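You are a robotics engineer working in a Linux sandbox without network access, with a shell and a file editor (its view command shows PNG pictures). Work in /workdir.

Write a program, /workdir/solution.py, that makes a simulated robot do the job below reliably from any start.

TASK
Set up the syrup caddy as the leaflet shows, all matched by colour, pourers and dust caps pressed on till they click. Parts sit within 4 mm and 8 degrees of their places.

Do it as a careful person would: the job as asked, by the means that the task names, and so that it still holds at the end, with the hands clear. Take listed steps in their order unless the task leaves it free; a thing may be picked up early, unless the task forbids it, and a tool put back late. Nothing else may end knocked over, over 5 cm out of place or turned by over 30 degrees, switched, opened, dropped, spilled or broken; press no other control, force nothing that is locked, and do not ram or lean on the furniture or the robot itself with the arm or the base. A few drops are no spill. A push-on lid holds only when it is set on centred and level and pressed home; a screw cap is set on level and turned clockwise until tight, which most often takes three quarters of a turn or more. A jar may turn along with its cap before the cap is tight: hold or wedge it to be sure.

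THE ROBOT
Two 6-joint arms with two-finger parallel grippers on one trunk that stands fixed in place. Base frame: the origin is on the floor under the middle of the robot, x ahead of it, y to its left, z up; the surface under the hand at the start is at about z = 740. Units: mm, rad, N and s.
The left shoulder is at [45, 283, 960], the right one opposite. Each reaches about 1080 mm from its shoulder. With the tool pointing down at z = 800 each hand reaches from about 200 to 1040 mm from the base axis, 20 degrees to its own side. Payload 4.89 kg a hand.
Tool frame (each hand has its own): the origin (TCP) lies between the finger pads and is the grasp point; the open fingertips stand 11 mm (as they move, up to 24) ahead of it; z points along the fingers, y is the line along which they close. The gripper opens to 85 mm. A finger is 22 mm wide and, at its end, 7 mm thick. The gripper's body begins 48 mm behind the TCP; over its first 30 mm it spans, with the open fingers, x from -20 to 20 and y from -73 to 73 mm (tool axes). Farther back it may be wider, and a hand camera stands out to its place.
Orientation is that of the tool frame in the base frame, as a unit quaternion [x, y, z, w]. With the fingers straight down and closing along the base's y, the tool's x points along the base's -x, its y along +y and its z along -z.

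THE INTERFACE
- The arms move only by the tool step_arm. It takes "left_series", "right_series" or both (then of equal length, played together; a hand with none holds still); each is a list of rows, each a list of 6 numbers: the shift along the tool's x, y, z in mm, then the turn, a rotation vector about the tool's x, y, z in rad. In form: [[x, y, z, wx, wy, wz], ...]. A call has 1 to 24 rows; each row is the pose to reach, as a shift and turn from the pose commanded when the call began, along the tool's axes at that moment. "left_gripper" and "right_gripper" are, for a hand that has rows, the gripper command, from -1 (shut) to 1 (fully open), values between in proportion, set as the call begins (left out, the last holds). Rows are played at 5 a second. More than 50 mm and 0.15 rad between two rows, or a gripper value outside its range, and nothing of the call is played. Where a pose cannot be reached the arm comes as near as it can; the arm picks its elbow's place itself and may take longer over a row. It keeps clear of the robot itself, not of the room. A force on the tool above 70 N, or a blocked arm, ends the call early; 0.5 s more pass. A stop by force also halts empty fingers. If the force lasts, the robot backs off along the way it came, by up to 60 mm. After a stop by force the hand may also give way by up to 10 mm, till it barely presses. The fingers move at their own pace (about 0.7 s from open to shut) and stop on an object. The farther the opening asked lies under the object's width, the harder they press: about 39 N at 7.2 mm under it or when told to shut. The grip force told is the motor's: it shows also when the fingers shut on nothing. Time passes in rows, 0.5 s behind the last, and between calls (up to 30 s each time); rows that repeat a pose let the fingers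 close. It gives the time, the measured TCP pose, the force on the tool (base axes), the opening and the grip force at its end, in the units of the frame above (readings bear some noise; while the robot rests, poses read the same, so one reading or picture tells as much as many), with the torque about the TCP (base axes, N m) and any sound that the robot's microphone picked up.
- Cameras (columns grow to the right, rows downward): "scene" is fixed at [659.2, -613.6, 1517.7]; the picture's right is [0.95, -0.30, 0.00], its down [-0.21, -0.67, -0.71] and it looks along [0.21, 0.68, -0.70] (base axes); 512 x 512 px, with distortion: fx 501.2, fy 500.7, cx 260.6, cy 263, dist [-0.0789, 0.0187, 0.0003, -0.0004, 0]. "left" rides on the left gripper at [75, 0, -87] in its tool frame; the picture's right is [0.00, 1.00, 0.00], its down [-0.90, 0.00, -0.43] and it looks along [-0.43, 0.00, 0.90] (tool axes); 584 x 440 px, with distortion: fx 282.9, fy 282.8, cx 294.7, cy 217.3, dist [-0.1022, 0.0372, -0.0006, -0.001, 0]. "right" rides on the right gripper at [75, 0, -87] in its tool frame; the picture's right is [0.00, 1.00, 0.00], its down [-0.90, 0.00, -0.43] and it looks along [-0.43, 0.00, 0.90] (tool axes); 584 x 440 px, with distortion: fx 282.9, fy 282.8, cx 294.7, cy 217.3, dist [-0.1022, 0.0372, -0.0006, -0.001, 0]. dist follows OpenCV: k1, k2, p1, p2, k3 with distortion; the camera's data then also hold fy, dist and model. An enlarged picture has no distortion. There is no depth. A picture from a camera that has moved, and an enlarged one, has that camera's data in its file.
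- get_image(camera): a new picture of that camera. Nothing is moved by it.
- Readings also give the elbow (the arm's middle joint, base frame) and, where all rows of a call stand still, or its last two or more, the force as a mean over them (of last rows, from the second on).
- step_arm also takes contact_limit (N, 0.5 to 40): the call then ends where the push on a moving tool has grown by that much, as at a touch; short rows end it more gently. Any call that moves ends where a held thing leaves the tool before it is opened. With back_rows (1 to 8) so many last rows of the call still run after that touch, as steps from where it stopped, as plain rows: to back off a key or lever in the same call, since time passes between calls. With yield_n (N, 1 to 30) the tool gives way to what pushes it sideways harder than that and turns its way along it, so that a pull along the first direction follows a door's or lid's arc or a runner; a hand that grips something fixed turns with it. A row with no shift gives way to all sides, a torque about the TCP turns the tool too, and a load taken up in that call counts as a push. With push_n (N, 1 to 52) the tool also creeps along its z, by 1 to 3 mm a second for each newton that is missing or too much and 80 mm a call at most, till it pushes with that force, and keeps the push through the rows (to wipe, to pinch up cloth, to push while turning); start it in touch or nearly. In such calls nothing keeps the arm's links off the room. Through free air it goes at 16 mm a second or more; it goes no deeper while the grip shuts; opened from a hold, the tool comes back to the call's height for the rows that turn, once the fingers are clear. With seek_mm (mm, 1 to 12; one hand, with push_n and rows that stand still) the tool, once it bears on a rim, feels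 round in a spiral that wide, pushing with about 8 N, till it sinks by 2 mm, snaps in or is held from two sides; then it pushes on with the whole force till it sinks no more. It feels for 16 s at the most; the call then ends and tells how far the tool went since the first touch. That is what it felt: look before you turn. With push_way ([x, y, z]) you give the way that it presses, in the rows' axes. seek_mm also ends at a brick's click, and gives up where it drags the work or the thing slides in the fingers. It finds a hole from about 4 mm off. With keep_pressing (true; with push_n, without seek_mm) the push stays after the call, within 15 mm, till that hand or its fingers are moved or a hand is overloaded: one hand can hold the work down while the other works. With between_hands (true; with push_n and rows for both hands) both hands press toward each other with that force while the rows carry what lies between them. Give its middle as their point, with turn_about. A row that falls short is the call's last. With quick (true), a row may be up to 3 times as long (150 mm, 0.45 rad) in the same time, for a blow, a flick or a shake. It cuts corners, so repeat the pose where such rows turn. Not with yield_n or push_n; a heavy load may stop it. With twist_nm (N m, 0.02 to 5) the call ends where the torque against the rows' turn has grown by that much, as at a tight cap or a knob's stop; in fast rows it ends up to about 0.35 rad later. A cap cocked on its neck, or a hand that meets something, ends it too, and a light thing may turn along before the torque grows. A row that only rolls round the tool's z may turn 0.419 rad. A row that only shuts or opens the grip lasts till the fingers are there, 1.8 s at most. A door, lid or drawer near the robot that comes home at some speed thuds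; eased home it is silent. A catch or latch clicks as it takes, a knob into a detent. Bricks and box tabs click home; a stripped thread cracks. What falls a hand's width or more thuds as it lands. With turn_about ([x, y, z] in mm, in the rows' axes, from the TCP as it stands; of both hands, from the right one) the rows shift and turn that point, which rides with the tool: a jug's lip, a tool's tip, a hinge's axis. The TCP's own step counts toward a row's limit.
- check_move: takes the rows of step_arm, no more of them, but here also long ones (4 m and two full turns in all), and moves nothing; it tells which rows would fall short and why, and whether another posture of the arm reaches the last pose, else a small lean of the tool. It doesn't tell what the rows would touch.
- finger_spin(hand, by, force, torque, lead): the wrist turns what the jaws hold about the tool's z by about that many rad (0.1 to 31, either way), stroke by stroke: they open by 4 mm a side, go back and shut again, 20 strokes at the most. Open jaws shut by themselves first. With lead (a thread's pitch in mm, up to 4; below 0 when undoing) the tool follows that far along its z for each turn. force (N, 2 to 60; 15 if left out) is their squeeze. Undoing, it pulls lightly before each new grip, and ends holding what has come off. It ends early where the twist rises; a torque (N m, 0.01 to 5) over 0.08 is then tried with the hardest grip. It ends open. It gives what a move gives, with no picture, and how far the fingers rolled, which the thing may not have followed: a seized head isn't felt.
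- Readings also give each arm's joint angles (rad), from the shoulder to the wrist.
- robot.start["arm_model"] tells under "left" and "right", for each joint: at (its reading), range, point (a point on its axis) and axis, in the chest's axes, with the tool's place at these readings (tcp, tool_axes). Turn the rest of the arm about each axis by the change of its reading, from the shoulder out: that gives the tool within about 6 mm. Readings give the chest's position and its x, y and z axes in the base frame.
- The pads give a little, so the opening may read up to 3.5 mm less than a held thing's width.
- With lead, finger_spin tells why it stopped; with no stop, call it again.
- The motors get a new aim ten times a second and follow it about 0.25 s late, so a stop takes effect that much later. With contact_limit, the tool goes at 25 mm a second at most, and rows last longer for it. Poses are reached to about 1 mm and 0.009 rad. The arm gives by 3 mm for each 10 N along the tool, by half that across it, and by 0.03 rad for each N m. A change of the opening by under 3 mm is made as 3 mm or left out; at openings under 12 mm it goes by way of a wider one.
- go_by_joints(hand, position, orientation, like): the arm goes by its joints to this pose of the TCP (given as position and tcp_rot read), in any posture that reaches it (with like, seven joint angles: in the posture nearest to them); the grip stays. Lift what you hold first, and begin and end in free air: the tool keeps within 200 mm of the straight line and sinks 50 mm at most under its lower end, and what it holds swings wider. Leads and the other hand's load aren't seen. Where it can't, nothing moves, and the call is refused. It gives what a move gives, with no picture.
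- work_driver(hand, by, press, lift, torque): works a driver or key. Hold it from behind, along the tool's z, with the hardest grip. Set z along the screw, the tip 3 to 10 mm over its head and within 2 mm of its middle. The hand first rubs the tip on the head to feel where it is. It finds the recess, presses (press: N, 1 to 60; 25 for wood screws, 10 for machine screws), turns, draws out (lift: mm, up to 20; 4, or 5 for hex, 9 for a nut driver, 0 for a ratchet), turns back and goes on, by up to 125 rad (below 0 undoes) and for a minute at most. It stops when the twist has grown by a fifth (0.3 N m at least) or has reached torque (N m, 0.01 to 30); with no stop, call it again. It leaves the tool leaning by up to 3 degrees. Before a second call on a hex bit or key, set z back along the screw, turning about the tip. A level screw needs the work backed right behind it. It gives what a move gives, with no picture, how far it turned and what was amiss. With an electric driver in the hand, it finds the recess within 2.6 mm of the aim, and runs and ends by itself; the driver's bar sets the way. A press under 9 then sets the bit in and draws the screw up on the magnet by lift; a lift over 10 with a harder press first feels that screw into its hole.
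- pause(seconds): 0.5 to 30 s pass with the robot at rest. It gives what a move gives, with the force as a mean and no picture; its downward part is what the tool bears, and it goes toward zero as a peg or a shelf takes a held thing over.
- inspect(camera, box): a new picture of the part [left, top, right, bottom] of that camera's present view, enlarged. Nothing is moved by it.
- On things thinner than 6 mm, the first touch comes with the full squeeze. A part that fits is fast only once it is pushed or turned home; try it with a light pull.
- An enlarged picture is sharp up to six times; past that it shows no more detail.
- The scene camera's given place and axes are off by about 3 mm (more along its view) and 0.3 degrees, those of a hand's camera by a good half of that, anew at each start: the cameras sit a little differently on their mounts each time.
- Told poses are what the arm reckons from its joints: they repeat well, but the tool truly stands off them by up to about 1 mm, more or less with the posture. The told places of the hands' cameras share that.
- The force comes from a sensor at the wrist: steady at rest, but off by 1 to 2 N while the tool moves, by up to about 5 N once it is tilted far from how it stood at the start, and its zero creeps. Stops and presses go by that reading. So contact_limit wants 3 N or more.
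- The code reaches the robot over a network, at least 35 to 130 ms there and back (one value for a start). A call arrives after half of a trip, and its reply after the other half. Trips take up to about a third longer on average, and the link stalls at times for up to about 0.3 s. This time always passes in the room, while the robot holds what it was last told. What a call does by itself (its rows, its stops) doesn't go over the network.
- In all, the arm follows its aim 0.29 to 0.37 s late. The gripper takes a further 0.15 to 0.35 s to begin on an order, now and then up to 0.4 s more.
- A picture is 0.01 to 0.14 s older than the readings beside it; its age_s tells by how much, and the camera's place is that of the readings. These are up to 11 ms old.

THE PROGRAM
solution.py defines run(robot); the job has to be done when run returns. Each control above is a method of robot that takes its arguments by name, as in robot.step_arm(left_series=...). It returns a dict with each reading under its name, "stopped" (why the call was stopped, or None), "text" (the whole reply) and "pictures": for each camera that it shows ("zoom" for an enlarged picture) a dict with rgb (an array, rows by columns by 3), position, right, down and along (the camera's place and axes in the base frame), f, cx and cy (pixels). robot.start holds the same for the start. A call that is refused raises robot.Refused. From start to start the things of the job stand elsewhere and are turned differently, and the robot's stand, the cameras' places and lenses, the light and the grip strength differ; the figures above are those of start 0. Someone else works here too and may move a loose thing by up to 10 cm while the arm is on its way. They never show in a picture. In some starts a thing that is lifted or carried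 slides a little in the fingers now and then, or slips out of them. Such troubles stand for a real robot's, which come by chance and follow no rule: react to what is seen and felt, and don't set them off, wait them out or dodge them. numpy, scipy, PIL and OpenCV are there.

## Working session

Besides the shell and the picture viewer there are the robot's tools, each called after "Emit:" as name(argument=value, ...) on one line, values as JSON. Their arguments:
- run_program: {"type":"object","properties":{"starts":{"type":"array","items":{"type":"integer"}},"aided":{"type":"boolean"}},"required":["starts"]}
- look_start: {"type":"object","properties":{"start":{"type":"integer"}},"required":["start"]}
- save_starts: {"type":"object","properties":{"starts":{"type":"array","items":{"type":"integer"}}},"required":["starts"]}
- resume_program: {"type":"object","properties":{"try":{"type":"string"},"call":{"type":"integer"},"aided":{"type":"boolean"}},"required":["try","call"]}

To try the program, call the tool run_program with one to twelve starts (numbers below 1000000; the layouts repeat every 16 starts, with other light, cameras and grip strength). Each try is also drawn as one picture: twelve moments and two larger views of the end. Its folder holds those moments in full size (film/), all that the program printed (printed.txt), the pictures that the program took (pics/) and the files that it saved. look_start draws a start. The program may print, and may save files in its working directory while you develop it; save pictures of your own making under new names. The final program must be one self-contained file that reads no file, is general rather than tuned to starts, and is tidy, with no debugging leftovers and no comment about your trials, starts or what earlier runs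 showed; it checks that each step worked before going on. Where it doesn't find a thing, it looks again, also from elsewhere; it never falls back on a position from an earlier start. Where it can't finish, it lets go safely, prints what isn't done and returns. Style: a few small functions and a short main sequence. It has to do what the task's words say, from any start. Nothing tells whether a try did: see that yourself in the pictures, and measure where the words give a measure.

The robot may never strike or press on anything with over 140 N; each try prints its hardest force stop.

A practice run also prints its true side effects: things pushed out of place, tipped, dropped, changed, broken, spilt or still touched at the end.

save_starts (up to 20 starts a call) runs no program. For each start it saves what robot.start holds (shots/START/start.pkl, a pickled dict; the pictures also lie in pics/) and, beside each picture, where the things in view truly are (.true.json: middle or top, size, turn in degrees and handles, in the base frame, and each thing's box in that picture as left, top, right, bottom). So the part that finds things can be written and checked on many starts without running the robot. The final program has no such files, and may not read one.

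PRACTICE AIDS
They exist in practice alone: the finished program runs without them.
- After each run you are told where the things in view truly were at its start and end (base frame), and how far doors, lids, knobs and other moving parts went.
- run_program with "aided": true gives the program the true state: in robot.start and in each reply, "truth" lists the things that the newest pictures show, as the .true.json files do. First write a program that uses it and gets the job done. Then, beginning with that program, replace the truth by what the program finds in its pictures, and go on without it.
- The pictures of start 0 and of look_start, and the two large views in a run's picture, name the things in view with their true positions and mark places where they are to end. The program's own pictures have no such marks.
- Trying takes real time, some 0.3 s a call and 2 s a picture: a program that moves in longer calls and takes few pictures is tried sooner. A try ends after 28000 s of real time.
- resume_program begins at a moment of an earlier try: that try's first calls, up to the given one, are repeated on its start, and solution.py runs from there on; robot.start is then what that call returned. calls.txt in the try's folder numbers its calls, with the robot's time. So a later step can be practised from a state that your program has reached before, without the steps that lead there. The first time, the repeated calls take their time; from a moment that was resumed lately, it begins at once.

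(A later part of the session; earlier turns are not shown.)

Emit:
run_program(starts=[1,2,3,5,6,7], aided=true)

```text
start 1: the program ran to its end; ended at 461 s after 319 calls; force stops 0; side effects: none; picture: runs/010_start1/film.png
truly, at the start (base frame, mm): marble syrup caddy middle [851.0, 116.0, 757.0], turned -67.0 degrees; purple syrup bottle middle [818.0, 346.0, 799.0], turned -67.0 degrees; red syrup bottle middle [958.0, 489.0, 799.0], turned -111.0 degrees; blue syrup bottle middle [1005.0, 332.0, 799.0], turned -92.0 degrees; yellow syrup bottle middle [821.0, 448.0, 799.0], turned -79.0 degrees; purple pourer middle [917.0, -220.0, 776.0], turned -87.0 degrees; purple dust cap middle [748.0, -143.0, 759.0], turned -85.0 degrees; red pourer middle [911.0, -104.0, 776.0], turned -87.0 degrees; red dust cap middle [789.0, -245.0, 759.0], turned -100.0 degrees; blue pourer middle [920.0, -278.0, 776.0], turned -87.0 degrees; blue dust cap middle [834.0, -97.0, 759.0], turned -103.0 degrees; yellow pourer middle [914.0, -162.0, 776.0], turned -87.0 degrees; yellow dust cap middle [850.0, -258.0, 759.0], turned -88.0 degrees; beech pourer rest middle [916.0, -191.0, 751.0], turned -87.0 degrees
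truly, at the end (base frame, mm): marble syrup caddy middle [851.0, 116.0, 757.0], turned -67.0 degrees; purple syrup bottle middle [808.0, 228.0, 809.0], turned -68.0 degrees; red syrup bottle middle [841.0, 155.0, 809.0], turned -58.0 degrees; blue syrup bottle middle [873.0, 83.0, 809.0], turned -68.0 degrees; yellow syrup bottle middle [903.0, 9.0, 809.0], turned -66.0 degrees; purple pourer middle [808.0, 228.0, 882.0], turned -33.0 degrees; purple dust cap middle [808.0, 228.0, 901.0], turned -63.0 degrees; red pourer middle [841.0, 155.0, 882.0], turned -68.0 degrees; red dust cap middle [841.0, 155.0, 901.0], turned -75.0 degrees; blue pourer middle [873.0, 83.0, 882.0], turned -63.0 degrees; blue dust cap middle [873.0, 83.0, 901.0], turned -95.0 degrees; yellow pourer middle [903.0, 9.0, 882.0], turned -81.0 degrees; yellow dust cap middle [903.0, 9.0, 901.0], turned -73.0 degrees; beech pourer rest middle [916.0, -191.0, 751.0], turned -87.0 degrees; leaflet middle [1164.0, 165.0, 873.0], turned -85.0 degrees
.82 -0.58 -0.68] 0
   in hand [-0.22  0.22 -0.38] 0
   set [801.4 226.9 917.8] f [-0.9  0.4  2.1] w 18.0 stopped in row 11 (right hand): the force on the tool changed by as much as was asked; the commanded pose now  {}
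    above [-0.3 -0.1  1.4]
   push 24 [801.  226.8 916.4] f [-1.9 -1.3 24.3] w 18.0  {'heard': 'snap'}
   rest [801.  226.8 916.4] f [-1.8 -1.2 24.4] w 18.0  {}
    -> [0. 0. 0.] -63.0 0
cap red ('left', 40) [  0.85 -12.    12.     1.     0.76]
   down [ 781.7 -243.7  774.2] f [ 1.  -0.4  1.7] w 38.1  {}
   grip [ 781.7 -243.6  774.2] f [ 0.9 -0.2  1.9] w 18.7  {}
   lift [ 781.7 -243.6  798.5] f [0.4 0.1 2. ] w 18.7  {}
   up [ 781.5 -244.   975.5] f [ 0.2 -0.3  1. ] w 18.7  {}
   over [765.5 139.1 975.3] f [ 0.7 -0.3  1.1] w 18.7  {}
   in hand [ 0.37 -0.23 -0.51] 0
   in hand [-0.01 -0.41 -0.65] 0
   set [833.4 153.6 917.2] f [ 0.4 -0.4  2.9] w 18.7 stopped in row 12 (left hand): the force on the tool changed by as much as was asked; the commanded pose now l {}
    above [-0.  -0.2  1. ]
   push 24 [833.3 153.1 916.1] f [ 0.   1.1 23.9] w 18.7  {'heard': 'snap'}
   rest [833.4 153.1 916.1] f [ 0.   1.  24.2] w 18.7  {}
    -> [0. 0. 0.] -75.0 0
cap blue ('right', 40) [ 0.85 -6.    3.    1.    0.76]
   down [826.3 -96.9 773.6] f [-0.9  0.9  1.4] w 38.1  {}
   grip [826.3 -96.9 773.6] f [-1.1  0.9  1.4] w 18.7  {}
   lift [826.5 -96.9 798.2] f [-1.2  0.8  1. ] w 18.7  {}
   up [826.4 -96.6 975.4] f [-1.   0.8  0.9] w 18.7  {}
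   over [796.3  78.3 974.7] f [-1.   0.6  1. ] w 18.7  {}
   in hand [ 0.42 -0.54 -0.08] 0
   in hand [0.53 0.34 0.35] 0
   set [865.1  82.2 917.1] f [-1.1  0.2  4.9] w 18.7  {}
    above [-0.2  0.   1.3]
   push 24 [864.9  82.4 915.7] f [-3.5 -1.8 23.2] w 18.7  {'heard': 'snap'}
   rest [865.   82.4 915.6] f [-3.4 -1.7 23.1] w 18.7  {}
    -> [0. 0. 0.] -95.0 0
cap yellow ('right', 40) [  0.85 -18.    -3.     1.     0.76]
   down [ 842.8 -255.5  774.2] f [-1.4  1.2  1.5] w 38.5  {}
   grip [ 842.7 -255.4  774.3] f [-1.2  1.2  1.6] w 18.0  {}
   lift [ 842.9 -255.4  798.9] f [-1.   1.3  1.1] w 18.0  {}
   up [ 842.8 -256.6  974.9] f [-1.2  1.1  0.6] w 18.0  {}
   over [827.2  13.3 974.2] f [-0.9  0.2  1. ] w 18.0  {}
   in hand [ 0.42  0.44 -0.49] 0
   in hand [0.22 0.03 0.02] 0
   set [896.1   9.3 917.5] f [-1.1  0.7  5.7] w 18.0  {}
    above [-0.2  0.3  1.3]
   push 24 [895.8   9.7 915.9] f [-1.5 -0.6 23.5] w 18.0  {'heard': 'snap'}
   rest [895.9   9.7 915.9] f [-1.5 -0.5 23.7] w 18.0  {}
    -> [0. 0. 0.] -73.0 0

start 2: the program ran to its end; ended at 480 s after 345 calls; force stops 0; side effects: none; picture: runs/010_start2/film.png
truly, at the start (base frame, mm): marble syrup caddy middle [893.0, 135.0, 757.0], turned -102.0 degrees; purple syrup bottle middle [858.0, 374.0, 799.0], turned -85.0 degrees; red syrup bottle middle [961.0, 436.0, 799.0], turned -112.0 degrees; blue syrup bottle middle [972.0, 358.0, 799.0], turned -90.0 degrees; yellow syrup bottle middle [757.0, 338.0, 799.0], turned -71.0 degrees; purple pourer middle [930.0, -211.0, 776.0], turned -87.0 degrees; purple dust cap middle [749.0, -94.0, 759.0], turned -64.0 degrees; red pourer middle [924.0, -95.0, 776.0], turned -87.0 degrees; red dust cap middle [796.0, -160.0,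 759.0], turned -124.0 degrees; blue pourer middle [933.0, -269.0, 776.0], turned -87.0 degrees; blue dust cap middle [727.0, -16.0, 759.0], turned -75.0 degrees; yellow pourer middle [927.0, -153.0, 776.0], turned -87.0 degrees; yellow dust cap middle [858.0, -127.0, 759.0], turned -89.0 degrees; beech pourer rest middle [928.0, -182.0, 751.0], turned -87.0 degrees
truly, at the end (base frame, mm): marble syrup caddy middle [893.0, 135.0, 757.0], turned -102.0 degrees; purple syrup bottle middle [924.0, 250.0, 809.0], turned -95.0 degrees; red syrup bottle middle [907.0, 173.0, 809.0], turned -102.0 degrees; blue syrup bottle middle [890.0, 95.0, 809.0], turned -101.0 degrees; yellow syrup bottle middle [875.0, 16.0, 809.0], turned -101.0 degrees; purple pourer middle [924.0, 250.0, 882.0], turned -34.0 degrees; purple dust cap middle [924.0, 250.0, 901.0], turned -41.0 degrees; red pourer middle [907.0, 173.0, 882.0], turned -72.0 degrees; red dust cap middle [907.0, 173.0, 901.0], turned -103.0 degrees; blue pourer middle [890.0, 95.0, 882.0], turned -63.0 degrees; blue dust cap middle [890.0, 95.0, 901.0], turned -70.0 degrees; yellow pourer middle [875.0, 16.0, 882.0], turned -78.0 degrees; yellow dust cap middle [875.0, 16.0, 901.0], turned -79.0 degrees; beech pourer rest middle [928.0, -182.0, 751.0], turned -87.0 degrees; leaflet middle [1177.0, 113.0, 873.0], turned -109.0 degrees
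 row 12 (left hand): the force on the tool changed by as much as was asked; the commanded pose now l {}
    above [0.2 0.  1.4]
   push 24 [916.7 247.9 915.7] f [-3.3 -0.3 23.3] w 17.9  {'heard': 'snap'}
   rest [916.7 247.9 915.7] f [-3.2  0.  23.3] w 17.9  {}
    -> [0. 0. 0.] -41.0 0
cap red ('left', 40) [ 0.85 -9.   12.    1.    0.76]
   down [ 788.6 -159.   773.6] f [-2.  -0.3  2.4] w 38.1  {}
   grip [ 788.6 -159.   773.6] f [-2.  -0.4  2.6] w 17.9  {}
   lift [ 788.8 -159.   798.5] f [-1.5 -1.5  2. ] w 17.9  {}
   up [ 788.8 -158.8  975.6] f [-0.4 -1.1  2.2] w 17.9  {}
   over [831.5 157.3 975. ] f [-2.1 -1.2  2.2] w 17.9  {}
   in hand [ 0.55 -0.57 -0.27] 0
   in hand [ 0.73 -0.6   0.43] 0
   set [899.2 172.2 916.9] f [-2.3 -1.4  3.5] w 17.9 stopped in row 11 (left hand): the force on the tool changed by as much as was asked; the commanded pose now l {}
    above [-0.2  0.2  0.9]
   push 24 [899.3 171.5 916.4] f [-2.9 -0.7 24. ] w 17.9  {}
   push 34 [898.8 171.5 915.4] f [-3.7  0.  34.3] w 17.9  {'heard': 'snap'}
   rest [898.8 171.4 915.4] f [-3.5  0.  34.3] w 17.9  {}
    -> [0. 0. 0.] -103.0 0
cap blue ('right', 40) [ 0.85 -0.    3.    1.    0.76]
   down [720.2 -16.2 773.6] f [-0.6 -2.8 -0.4] w 38.1  {}
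   grip [720.2 -16.3 773.7] f [-0.7 -2.8  0. ] w 17.9  {}
   lift [719.9 -16.2 799.1] f [-0.8 -2.7 -0.9] w 17.9  {}
   up [719.3 -16.6 974.7] f [-0.3 -2.7 -0.9] w 17.9  {}
   over [812.5  91.7 974.9] f [-0.7 -3.3 -0.8] w 17.9  {}
   in hand [-0.89 -0.04 -0.32] 0
   in hand [-1.07 -0.42  0.05] 0
   set [883.4  94.7 917.1] f [-0.3 -3.   4.1] w 17.9  {}
    above [-0.1  0.1  1.1]
   push 24 [883.1  94.4 915.8] f [-0.3 -3.5 24.2] w 17.9  {'heard': 'snap'}
   rest [883.2  94.5 915.8] f [-0.5 -3.2 24. ] w 17.9  {}
    -> [0. 0. 0.] -70.0 0
cap yellow ('left', 40) [ 0.85 -6.    3.    1.    0.76]
   down [ 850.7 -126.1  773.5] f [-1.5 -0.7  2.3] w 38.4  {}
   grip [ 850.7 -126.1  773.6] f [-1.3 -0.5  2.2] w 18.9  {}
   lift [ 850.7 -126.3  798.4] f [-2.1 -0.6  2.1] w 18.9  {}
   up [ 850.7 -126.   974.9] f [-1.4 -1.   2.1] w 18.9  {}
   over [798.7  11.9 975.3] f [-1.8 -1.1  1.6] w 18.9  {}
   in hand [ 0.92 -0.13 -0.49] 0
   in hand [ 0.71 -0.13  0.18] 0
   set [867.   15.7 917. ] f [-2.5 -0.8  6.3] w 18.9  {}
    above [0.2 0.  0.8]
   push 24 [866.8  15.4 916.5] f [-3.   0.5 23.7] w 18.9  {}
   push 34 [866.2  15.7 915.7] f [-3.   0.8 34.6] w 18.9  {'heard': 'snap'}
   rest [866.2  15.7 915.7] f [-3.2  0.6 35. ] w 18.9  {}
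    -> [0. 0. 0.] -79.0 0

start 3: the program ran to its end; ended at 504 s after 344 calls; force stops 0; side effects: none; picture: runs/010_start3/film.png
truly, at the start (base frame, mm): marble syrup caddy middle [868.0, 135.0, 757.0], turned -113.0 degrees; purple syrup bottle middle [818.0, 367.0, 799.0], turned -84.0 degrees; red syrup bottle middle [961.0, 448.0, 799.0], turned -87.0 degrees; blue syrup bottle middle [991.0, 365.0, 799.0], turned -100.0 degrees; yellow syrup bottle middle [915.0, 362.0, 799.0], turned -85.0 degrees; purple pourer middle [924.0, -259.0, 776.0], turned -98.0 degrees; purple dust cap middle [793.0, -114.0, 759.0], turned -110.0 degrees; red pourer middle [940.0, -144.0, 776.0], turned -98.0 degrees; red dust cap middle [813.0, -242.0, 759.0], turned -65.0 degrees; blue pourer middle [916.0, -316.0, 776.0], turned -98.0 degrees; blue dust cap middle [777.0, -65.0, 759.0], turned -67.0 degrees; yellow pourer middle [932.0, -201.0, 776.0], turned -98.0 degrees; yellow dust cap middle [851.0, -164.0, 759.0], turned -118.0 degrees
truly, at the end (base frame, mm): marble syrup caddy middle [868.0, 135.0, 757.0], turned -113.0 degrees; purple syrup bottle middle [922.0, 244.0, 809.0], turned -114.0 degrees; red syrup bottle middle [890.0, 169.0, 809.0], turned -114.0 degrees; blue syrup bottle middle [859.0, 95.0, 809.0], turned -112.0 degrees; yellow syrup bottle middle [826.0, 23.0, 809.0], turned -103.0 degrees; purple pourer middle [922.0, 244.0, 882.0], turned -50.0 degrees; purple dust cap middle [922.0, 244.0, 901.0], turned -131.0 degrees; red pourer middle [890.0, 169.0, 882.0], turned -71.0 degrees; red dust cap middle [890.0, 169.0, 901.0], turned -41.0 degrees; blue pourer middle [859.0, 95.0, 882.0], turned -71.0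 degrees; blue dust cap middle [859.0, 95.0, 901.0], turned -61.0 degrees; yellow pourer middle [826.0, 23.0, 882.0], turned -80.0 degrees; yellow dust cap middle [826.0, 23.0, 901.0], turned -107.0 degrees; beech pourer rest middle [928.0, -230.0, 751.0], turned -98.0 degrees; leaflet middle [1189.0, 103.0, 873.0], turned -101.0 degrees
  4.2] w 17.8  {}
    above [ 0.  -0.2  1.5]
   push 24 [914.4 241.4 915.6] f [-5.1  0.2 25.4] w 17.8  {'heard': 'snap'}
   rest [914.5 241.4 915.5] f [-4.9  0.3 25.1] w 17.8  {}
    -> [0. 0. 0.] -131.0 0
cap red ('left', 40) [  0.85 -12.    12.     1.     0.76]
   down [ 805.6 -241.4  773.3] f [-3.3  0.4  0.8] w 38.1  {}
   grip [ 805.5 -241.4  773.4] f [-3.2  0.4  0.9] w 18.9  {}
   lift [ 805.8 -241.2  798.5] f [-3.2  0.3 -0.7] w 18.9  {}
   up [ 806.1 -240.9  974.9] f [-3.8  0.2  0.2] w 18.9  {}
   over [815.1 152.8 974.2] f [-3.1 -0.1  0. ] w 18.9  {}
   in hand [ 0.73 -0.12  0.64] 0
   in hand [0.6  0.53 0.25] 0
   set [882.1 167.8 916.7] f [-3.3  0.2  0.4] w 18.9 stopped in row 11 (left hand): the force on the tool changed by as much as was asked; the commanded pose now l {}
    above [-0.1  0.1  1.6]
   push 24 [882.1 167.3 915.2] f [-5.7  1.6 23.2] w 18.9  {'heard': 'snap'}
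   rest [882.2 167.3 915.2] f [-5.5  1.9 23.2] w 18.9  {}
    -> [0. 0. 0.] -41.0 0
cap blue ('right', 40) [ 0.85 -3.    3.    1.    0.76]
   down [769.7 -65.  773.7] f [ 0.4 -0.1  0.3] w 38.1  {}
   grip [769.7 -65.  773.6] f [0.6 0.2 0.4] w 17.8  {}
   lift [769.6 -64.9 798.6] f [0.4 0.1 0.2] w 17.8  {}
   up [770.1 -65.  974.9] f [ 0.7  0.1 -0.3] w 17.8  {}
   over [781.9  91.2 974.6] f [ 0.2  0.1 -0.5] w 17.8  {}
   in hand [0.96 0.57 0.03] 0
   in hand [0.73 0.17 0.35] 0
   set [850.7  94.2 917. ] f [0.4 0.8 1.8] w 17.8 stopped in row 12 (right hand): the force on the tool changed by as much as was asked; the commanded pose now  {}
    above [-0.1  0.1  1.3]
   push 24 [850.3  94.5 915.8] f [-0.7  0.4 23.7] w 17.8  {'heard': 'snap'}
   rest [850.4  94.5 915.7] f [-0.5  0.5 23.1] w 17.8  {}
    -> [0. 0. 0.] -61.0 0
cap yellow ('right', 40) [  0.85 -12.    -0.     1.     0.76]
   down [ 844.1 -162.3  774.1] f [ 0.3 -0.1  0.9] w 37.4  {}
   grip [ 844.1 -162.3  774.2] f [ 0.3 -0.1  1.4] w 17.8  {}
   lift [ 844.1 -162.4  798.7] f [0.2 0.2 0.2] w 17.8  {}
   up [ 844.3 -162.4  975.3] f [0.2 0.1 0.7] w 17.8  {}
   over [748.8  21.1 974.9] f [0.4 0.1 0.3] w 17.8  {}
   in hand [-0.13 -0.11 -0.37] 0
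   in hand [-0.09 -0.05  0.12] 0
   set [818.9  22.6 917.4] f [0.  0.  0.7] w 17.8 stopped in row 12 (right hand): the force on the tool changed by as much as was asked; the commanded pose now  {}
    above [-0.   0.6  1.3]
   push 24 [818.3  22.5 916.1] f [-0.8 -1.4 22.9] w 17.8  {'heard': 'snap'}
   rest [818.3  22.5 916.1] f [-0.3 -0.9 23. ] w 17.8  {}
    -> [0. 0. 0.] -107.0 0

start 5: the program ran to its end; ended at 362 s after 264 calls; force stops 0; side effects: none; picture: runs/010_start5/film.png
truly, at the start (base frame, mm): marble syrup caddy middle [900.0, 135.0, 757.0], turned -78.0 degrees; purple syrup bottle middle [815.0, 361.0, 799.0], turned -75.0 degrees; red syrup bottle middle [995.0, 440.0, 799.0], turned -75.0 degrees; blue syrup bottle middle [901.0, 355.0, 799.0], turned -97.0 degrees; yellow syrup bottle middle [867.0, 469.0, 799.0], turned -71.0 degrees; purple pourer middle [961.0, -248.0, 776.0], turned -113.0 degrees; purple dust cap middle [752.0, -63.0, 759.0], turned -126.0 degrees; red pourer middle [1006.0, -141.0, 776.0], turned -113.0 degrees; red dust cap middle [770.0, -268.0, 759.0], turned -71.0 degrees; blue pourer middle [939.0, -302.0, 776.0], turned -113.0 degrees; blue dust cap middle [813.0, -90.0, 759.0], turned -109.0 degrees; yellow pourer middle [983.0, -195.0, 776.0], turned -113.0 degrees; yellow dust cap middle [806.0, -171.0, 759.0], turned -124.0 degrees
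truly, at the end (base frame, mm): marble syrup caddy middle [900.0, 135.0, 757.0], turned -78.0 degrees; purple syrup bottle middle [881.0, 254.0, 809.0], turned -78.0 degrees; red syrup bottle middle [898.0, 177.0, 809.0], turned -78.0 degrees; blue syrup bottle middle [915.0, 97.0, 809.0], turned -80.0 degrees; yellow syrup bottle middle [863.0, 571.0, 765.0], turned 18.0 degrees; purple pourer middle [881.0, 254.0, 882.0], turned -74.0 degrees; purple dust cap middle [881.0, 254.0, 901.0], turned -97.0 degrees; red pourer middle [898.0, 177.0, 882.0], turned -80.0 degrees; red dust cap middle [898.0, 177.0, 901.0], turned -45.0 degrees; blue pourer middle [915.0, 97.0, 882.0], turned -90.0 degrees; blue dust cap middle [915.0, 97.0, 901.0], turned -95.0 degrees; yellow pourer middle [983.0, -195.0, 776.0], turned -113.0 degrees; yellow dust cap middle [806.0, -171.0, 759.0], turned -124.0 degrees; leaflet middle [1198.0, 245.0, 873.0], turned -100.0 degrees; beech pourer rest middle [972.0, -222.0, 751.0], turned -113.0 degrees
nged by as much as was asked; the commanded pose now  {}
    above [0.2 0.3 1.2]
   push 24 [908.5  96.9 896.1] f [-0.9 -1.6 23.6] w 29.5  {}
   push 34 [908.3  96.9 894.8] f [-1.3 -2.1 33.2] w 29.5  {'heard': 'snap'}
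   rest [908.3  97.  894.7] f [-1.1 -1.9 33.1] w 29.5  {}
    -> [0. 0. 0.] -90.0 0
cap purple ('left', 40) [ 0.85 -6.   18.    1.    0.76]
   down [745.3 -62.  773.7] f [1.7 0.8 3.3] w 37.6  {}
   grip [745.3 -61.9 773.8] f [1.6 0.9 3.4] w 18.0  {}
   lift [745.4 -61.7 799.1] f [1.1 1.2 1.9] w 18.0  {}
   up [744.6 -62.2 974.7] f [1.6 0.5 2.5] w 18.0  {}
   over [807.9 230.1 976.2] f [ 2.5 -0.2  2.7] w 18.0  {}
   in hand [ 0.11 -0.33 -0.51] 1
   in hand [-0.34  0.06 -0.02] 1
   set [874.3 251.6 917. ] f [1.9 1.  3.9] w 18.0 stopped in row 12 (left hand): the force on the tool changed by as much as was asked; the commanded pose now l {}
    above [ 0.4 -0.4  0.8]
   push 24 [874.2 251.4 915.7] f [ 2.   1.6 23.8] w 18.0  {'heard': 'snap'}
   rest [874.2 251.4 915.7] f [ 2.   1.7 23.7] w 18.0  {}
    -> [0. 0. 0.] -97.0 0
cap red ('left', 40) [  0.85 -15.    12.     1.     0.76]
   down [ 763.1 -265.9  773.8] f [0.9 0.9 3.4] w 37.6  {}
   grip [ 763.1 -265.9  773.9] f [1.1 0.9 3.5] w 18.4  {}
   lift [ 762.8 -265.8  798.7] f [1.1 0.7 2.7] w 18.4  {}
   up [ 763.1 -266.2  975. ] f [1.5 0.1 2.1] w 18.4  {}
   over [822.8 160.3 976.7] f [2.4 0.3 2.7] w 18.4  {}
   in hand [-0.85  0.37  0.03] 0
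   in hand [-0.32  0.09 -0.08] 0
   set [891.  175.2 917.2] f [3.2 0.3 4.7] w 18.4 stopped in row 11 (left hand): the force on the tool changed by as much as was asked; the commanded pose now l {}
    above [0.2 0.2 1.5]
   push 24 [890.9 174.9 915.7] f [-0.1  0.4 24.2] w 18.4  {'heard': 'snap'}
   rest [891.  174.9 915.7] f [ 0.   0.2 24.2] w 18.4  {}
    -> [0. 0. 0.] -45.0 0
cap blue ('left', 40) [ 0.85 -6.    9.    1.    0.76]
   down [805.6 -89.8 773.7] f [1.6 0.6 3.1] w 37.9  {}
   grip [805.5 -89.7 773.8] f [1.6 0.6 3.3] w 18.4  {}
   lift [805.6 -89.5 798.5] f [1.5 0.8 1.7] w 18.4  {}
   up [805.6 -89.6 975.5] f [2.1 0.9 1.9] w 18.4  {}
   over [838.   85.3 974.3] f [2.4 1.1 2.4] w 18.4  {}
   in hand [ 0.01  0.72 -0.45] 0
   in hand [-0.3   0.   -0.45] 0
   set [907.9  95.1 917.2] f [1.4 0.9 6.3] w 18.4  {}
    above [-0.  0.  1.]
   push 24 [907.9  94.9 916.7] f [ 0.6  1.5 24.1] w 18.4  {}
   push 34 [907.4  95.2 915.9] f [ 0.8  1.4 33.6] w 18.0  {'heard': 'snap'}
   rest [907.5  95.2 915.9] f [ 1.1  1.4 33.5] w 18.0  {}
    -> [0. 0. 0.] -95.0 0

start 6: the program ran to its end; ended at 424 s after 319 calls; force stops 0; side effects: none; picture: runs/010_start6/film.png
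truly, at the start (base frame, mm): marble syrup caddy middle [860.0, 118.0, 757.0], turned -106.0 degrees; purple syrup bottle middle [765.0, 367.0, 799.0], turned -69.0 degrees; red syrup bottle middle [1073.0, 427.0, 799.0], turned -62.0 degrees; blue syrup bottle middle [904.0, 362.0, 799.0], turned -101.0 degrees; yellow syrup bottle middle [863.0, 482.0, 799.0], turned -120.0 degrees; purple pourer middle [955.0, -243.0, 776.0], turned -73.0 degrees; purple dust cap middle [815.0, -157.0, 759.0], turned -93.0 degrees; red pourer middle [920.0, -132.0, 776.0], turned -73.0 degrees; red dust cap middle [787.0, -281.0, 759.0], turned -74.0 degrees; blue pourer middle [972.0, -299.0, 776.0], turned -73.0 degrees; blue dust cap middle [833.0, -103.0, 759.0], turned -113.0 degrees; yellow pourer middle [938.0, -188.0, 776.0], turned -73.0 degrees; yellow dust cap middle [774.0, -178.0, 759.0], turned -77.0 degrees
truly, at the end (base frame, mm): marble syrup caddy middle [861.0, 118.0, 757.0], turned -106.0 degrees; purple syrup bottle middle [900.0, 232.0, 809.0], turned -104.0 degrees; red syrup bottle middle [877.0, 155.0, 809.0], turned -95.0 degrees; blue syrup bottle middle [855.0, 79.0, 809.0], turned -108.0 degrees; yellow syrup bottle middle [833.0, 1.0, 809.0], turned -105.0 degrees; purple pourer middle [900.0, 232.0, 882.0], turned -34.0 degrees; purple dust cap middle [900.0, 232.0, 901.0], turned -84.0 degrees; red pourer middle [877.0, 155.0, 882.0], turned -44.0 degrees; red dust cap middle [877.0, 155.0, 901.0], turned -48.0 degrees; blue pourer middle [855.0, 79.0, 882.0], turned -49.0 degrees; blue dust cap middle [855.0, 79.0, 901.0], turned -107.0 degrees; yellow pourer middle [833.0, 1.0, 882.0], turned -43.0 degrees; yellow dust cap middle [833.0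, 1.0, 901.0], turned -66.0 degrees; beech pourer rest middle [946.0, -215.0, 751.0], turned -73.0 degrees; leaflet middle [1190.0, 129.0, 873.0], turned -109.0 degrees
now l {}
    above [0.3 0.  1.2]
   push 24 [896.4 231.2 917.1] f [-3.9  2.3 22.7] w 18.4  {'heard': 'snap'}
   rest [896.5 231.2 917. ] f [-4.1  2.4 22.8] w 18.4  {}
    -> [0. 0. 0.] -84.0 0
cap red ('right', 40) [  0.85 -21.     6.     1.     0.76]
   down [ 780.6 -278.5  773.3] f [2.7 1.  0.2] w 38.0  {}
   grip [ 780.6 -278.5  773.3] f [2.8 1.  0.3] w 18.4  {}
   lift [ 780.7 -278.8  798.6] f [ 3.1  0.6 -0.4] w 18.4  {}
   up [ 780.5 -279.   975. ] f [ 2.8  1.  -0.3] w 18.4  {}
   over [799.6 147.4 975.7] f [ 3.2  0.7 -0.3] w 18.4  {}
   in hand [0.08 0.04 0.82] 0
   in hand [-0.87  0.14  0.84] 0
   set [870.5 154.3 916.7] f [3.2 0.8 1.5] w 18.4 stopped in row 11 (right hand): the force on the tool changed by as much as was asked; the commanded pose now  {}
    above [-0.2  0.1  1.8]
   push 24 [870.3 154.4 915.2] f [ 2.7  1.1 22.8] w 18.4  {'heard': 'snap'}
   rest [870.4 154.4 915.2] f [ 2.5  0.9 22.7] w 18.4  {}
    -> [0. 0. 0.] -48.0 0
cap blue ('right', 40) [ 0.85 -3.    3.    0.99  0.76]
   down [ 826.  -102.7  773.2] f [3.  0.9 0.2] w 38.4  {}
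   grip [ 826.  -102.7  773.3] f [3.1 1.  0.3] w 17.9  {}
   lift [ 825.9 -102.6  798.7] f [ 3.   1.  -0.1] w 17.9  {}
   up [ 825.4 -102.6  974. ] f [ 3.   0.7 -0.5] w 17.9  {}
   over [777.7  75.6 975.6] f [ 3.3  0.7 -0.1] w 17.9  {}
   in hand [-1.04  0.37  0.23] 0
   in hand [-0.38  0.27  0.92] 0
   set [848.   78.2 916.6] f [3.2 1.1 0.8] w 17.9 stopped in row 11 (right hand): the force on the tool changed by as much as was asked; the commanded pose now  {}
    above [-0.8 -0.1  1.1]
   push 24 [847.7  78.5 915.5] f [ 3.2 -0.1 25.1] w 17.9  {'heard': 'snap'}
   rest [847.7  78.5 915.5] f [ 3.4 -0.1 25. ] w 17.9  {}
    -> [0. 0. 0.] -107.0 0
cap yellow ('right', 40) [  0.85 -12.    -0.     1.     0.76]
   down [ 767.1 -176.3  774.1] f [2.9 0.8 0.6] w 38.4  {}
   grip [ 767.1 -176.3  774.1] f [2.8 0.9 0.3] w 17.9  {}
   lift [ 767.1 -176.1  798.6] f [ 2.8  0.6 -0.5] w 17.9  {}
   up [ 766.1 -176.5  975.3] f [ 2.8  0.5 -0.7] w 17.9  {}
   over [756.    1.1 974.1] f [ 3.2  0.2 -0.4] w 17.9  {}
   in hand [-0.34  0.26 -0.5 ] 1
   in hand [-0.79 -0.51 -0.49] 1
   set [826.2   0.7 917.6] f [3.1 0.8 0.9] w 17.9 stopped in row 11 (right hand): the force on the tool changed by as much as was asked; the commanded pose now  {}
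    above [ 0.2 -0.2  1.4]
   push 24 [826.    1.2 916. ] f [ 2.4 -0.9 24.4] w 17.9  {'heard': 'snap'}
   rest [826.    1.3 916. ] f [ 2.4 -0.9 24.6] w 17.9  {}
    -> [0. 0. 0.] -66.0 0

start 7: the program ran to its end; ended at 392 s after 281 calls; force stops 0; side effects: sc cap3 on the floor; picture: runs/010_start7/film.png
truly, at the start (base frame, mm): marble syrup caddy middle [923.0, 118.0, 757.0], turned -86.0 degrees; purple syrup bottle middle [721.0, 227.0, 799.0], turned -117.0 degrees; red syrup bottle middle [856.0, 345.0, 799.0], turned -110.0 degrees; blue syrup bottle middle [953.0, 399.0, 799.0], turned -71.0 degrees; yellow syrup bottle middle [732.0, 448.0, 799.0], turned -92.0 degrees; purple pourer middle [934.0, -262.0, 776.0], turned -94.0 degrees; purple dust cap middle [720.0, -32.0, 759.0], turned -85.0 degrees; red pourer middle [942.0, -146.0, 776.0], turned -94.0 degrees; red dust cap middle [782.0, -267.0, 759.0], turned -117.0 degrees; blue pourer middle [930.0, -320.0, 776.0], turned -94.0 degrees; blue dust cap middle [813.0, 21.0, 759.0], turned -59.0 degrees; yellow pourer middle [938.0, -204.0, 776.0], turned -94.0 degrees; yellow dust cap middle [859.0, -161.0, 759.0], turned -128.0 degrees
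truly, at the end (base frame, mm): marble syrup caddy middle [923.0, 118.0, 757.0], turned -86.0 degrees; purple syrup bottle middle [921.0, 238.0, 809.0], turned -87.0 degrees; red syrup bottle middle [857.0, 345.0, 799.0], turned -115.0 degrees; blue syrup bottle middle [932.0, 79.0, 809.0], turned -86.0 degrees; yellow syrup bottle middle [938.0, -1.0, 809.0], turned -89.0 degrees; purple pourer middle [921.0, 238.0, 882.0], turned -58.0 degrees; purple dust cap middle [921.0, 238.0, 901.0], turned -63.0 degrees; red pourer middle [942.0, -146.0, 776.0], turned -94.0 degrees; red dust cap middle [782.0, -267.0, 759.0], turned -117.0 degrees; blue pourer middle [932.0, 79.0, 882.0], turned -70.0 degrees; blue dust cap middle [932.0, 79.0, 901.0], turned -59.0 degrees; yellow pourer middle [938.0, -1.0, 882.0], turned -82.0 degrees; leaflet middle [1105.0, 30.0, 873.0], turned -88.0 degrees; beech pourer rest middle [936.0, -233.0, 751.0], turned -94.0 degrees
   set [925.5  79.2 896.4] f [2.2 0.6 2.4] w 29.7  {}
    above [0.1 0.3 1. ]
   push 24 [925.3  79.5 895.9] f [ 1.4 -0.7 23.8] w 29.7  {}
   push 34 [924.9  79.5 894.7] f [ 0.3 -1.9 34.3] w 29.7  {'heard': 'snap'}
   rest [925.   79.5 894.7] f [ 0.6 -2.1 34.3] w 29.7  {}
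    -> [0. 0. 0.] -70.0 0
cap purple ('left', 40) [ 0.85 -3.   18.    1.    0.76]
   down [712.7 -31.6 773.5] f [-0.7 -0.3  2.1] w 38.1  {}
   grip [712.7 -31.6 773.4] f [-0.7 -0.1  2.1] w 18.5  {}
   lift [712.6 -31.4 798.5] f [-0.2 -1.6  0.1] w 18.5  {}
   up [712.6 -31.3 975.5] f [-0.3 -0.9  0.7] w 18.5  {}
   over [846.7 214.3 974.5] f [-0.8 -1.8  0.8] w 18.5  {}
   in hand [0.26 0.27 0.11] 0
   in hand [ 0.01 -0.53  0.26] 1
   set [914.  235.5 916.7] f [-0.9 -0.5  2.5] w 18.5 stopped in row 11 (left hand): the force on the tool changed by as much as was asked; the commanded pose now l {}
    above [0.2 0.1 1.1]
   push 24 [913.8 235.8 915. ] f [-1.8  0.1 23.9] w 18.5  {'heard': 'snap'}
   rest [913.8 235.7 915. ] f [-1.7 -0.2 23.8] w 18.5  {}
    -> [0. 0. 0.] -63.0 0
cap blue ('right', 40) [ 0.85 -0.   -0.    1.    0.76]
   down [805.3  21.2 773.6] f [ 2.  -0.1 -0.5] w 38.1  {}
   grip [805.3  21.2 773.7] f [2.1 0.  0. ] w 18.5  {}
   lift [805.3  21.1 798.8] f [ 2.1  0.6 -0.6] w 17.9  {}
   up [804.3  20.6 975.8] f [ 2.3  0.5 -0.8] w 17.9  {}
   over [854.   79.4 974.1] f [ 1.6  0.  -0.3] w 17.9  {}
   in hand [ 0.66 -0.35 -0.6 ] 1
   in hand [ 0.62 -0.55 -0.25] 0
   set [924.4  79.5 917.2] f [1.7 0.3 2.6] w 17.9  {}
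    above [0.4 0.2 0.9]
   push 24 [923.7  79.2 915.9] f [ 1.8 -0.3 24. ] w 17.9  {'heard': 'snap'}
   rest [923.7  79.2 915.9] f [ 1.8 -0.4 23.9] w 17.9  {}
    -> [0. 0. 0.] -59.0 0
cap yellow ('left', 40) [ 0.85 -6.    3.    1.    0.76]
   down [ 852.4 -161.2  774.2] f [-1.3 -0.5  0.8] w 38.4  {}
   grip [ 852.3 -161.2  774.2] f [-1.2 -0.7  1.4] w 17.9  {}
   lift [ 852.1 -161.   799.2] f [-0.6 -1.   0.1] w 17.9  {}
   up [ 851.9 -161.   975. ] f [-1.1 -0.4  0.9] w 17.9  {}
   over [858.1 -48.9 975.2] f [-0.9 -1.5  0.9] w 0.0 stopped in row 6 (left hand): the held thing left the tool; the commanded pose is now the measured one {'heard': 'thud'}
   in hand [  73.51  -43.2  -945.38] 97
LOST {'name': 'yellow dust cap', 'centre': [946.0, -94.0, 10.0], 'size': [23.0, 23.0, 38.0], 'yaw': 39.0, 'tilt': 93, 'foot_top_z': [-6.0, 26.0]}
{'name': 'yellow dust cap', 'centre': [946.0, -94.0, 10.0], 'size': [23.0, 23.0, 38.0], 'yaw': 39.0, 'tilt': 93, 'foot_top_z': [-6.0, 26.0]}
```

```bash
cd /workdir; for i in 1 2 3 5 6 7; do echo "== $i"; grep -E -B2 -A1 "LOST" runs/010_start$i/printed.txt | cut -c1-210; grep -E "MOVED|seek|lean" runs/010_start$i/printed.txt | cut -c1-200; python3 - <<EOF
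import re,numpy as np
cur=''
for l in open('runs/010_start$i/printed.txt'):
    if re.match('(bottle|pourer|cap) ',l): cur=l[:14]
    m=re.match(r'   in hand \[(.*)\] (\d+)',l)
    if m and (np.abs(np.array(m[1].split(),float)).max()>1.7 or int(m[2])>1): print(cur,l.strip())
EOF
done
```

```text
== 1
   seek [802.4 224.9 877.4] f [0.5 1.  2.5] w 27.9 stopped in row 4 (left hand): it sank and bears again, or is held from two sides; the commanded pose is now th {'the left tool went since the first t
   seek [837.3 143.6 873.3] f [2.9 1.2 8. ] w 27.3  {'the left tool went since the first touch': [0.2, 0.2, -1.3]}
== 2
   seek [917.1 248.1 876.5] f [-3.   0.5  9.1] w 27.5  {'the left tool went since the first touch': [0.0, -0.4, -1.3]}
== 3
   seek [820.   22.5 877. ] f [-4.6  0.3  7.2] w 27.3  {'the left tool went since the first touch': [0.4, 0.5, -0.8]}
== 5
   up [859.3 463.6 999.7] f [3.5 0.4 2. ] w 0.0 stopped in row 6 (left hand): the held thing left the tool; the commanded pose is now the measured one {}
   in hand [  -3.11  101.89 -167.09] 91
LOST {'name': 'yellow syrup bottle', 'centre': [863.0, 571.0, 765.0], 'size': [52.0, 52.0, 118.0], 'yaw': 18.0, 'tilt': 92, 'foot_top_z': [729.0, 800.0]}
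{'name': 'yellow syrup bottle', 'centre': [863.0, 571.0, 765.0], 'size': [52.0, 52.0, 118.0], 'yaw': 18.0, 'tilt': 92, 'foot_top_z': [729.0, 800.0]}
bottle yellow  in hand [  -3.11  101.89 -167.09] 91
== 6
cap purple ('l in hand [ 1.81  0.18 -0.43] 0
== 7
   lift [850.2 342.3 893.1] f [-0.1 -1.1  0.9] w 0.0 stopped in row 6 (left hand): the held thing left the tool; the commanded pose is now the measured one {}
   in hand [  0.35   0.17 -25.57] 0
LOST {'name': 'red syrup bottle', 'centre': [857.0, 345.0, 799.0], 'size': [52.0, 52.0, 118.0], 'yaw': -115.0, 'tilt': 0, 'foot_top_z': [740.0, 858.0]}
{'name': 'red syrup bottle', 'centre': [857.0, 345.0, 799.0], 'size': [52.0, 52.0, 118.0], 'yaw': -115.0, 'tilt': 0, 'foot_top_z': [740.0, 858.0]}
--
   over [858.1 -48.9 975.2] f [-0.9 -1.5  0.9] w 0.0 stopped in row 6 (left hand): the held thing left the tool; the commanded pose is now the measured one {'heard': 'thud'}
   in hand [  73.51  -43.2  -945.38] 97
LOST {'name': 'yellow dust cap', 'centre': [946.0, -94.0, 10.0], 'size': [23.0, 23.0, 38.0], 'yaw': 39.0, 'tilt': 93, 'foot_top_z': [-6.0, 26.0]}
{'name': 'yellow dust cap', 'centre': [946.0, -94.0, 10.0], 'size': [23.0, 23.0, 38.0], 'yaw': 39.0, 'tilt': 93, 'foot_top_z': [-6.0, 26.0]}
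bottle red ('l in hand [  0.35   0.17 -25.57] 0
cap yellow ('l in hand [  73.51  -43.2  -945.38] 97
```

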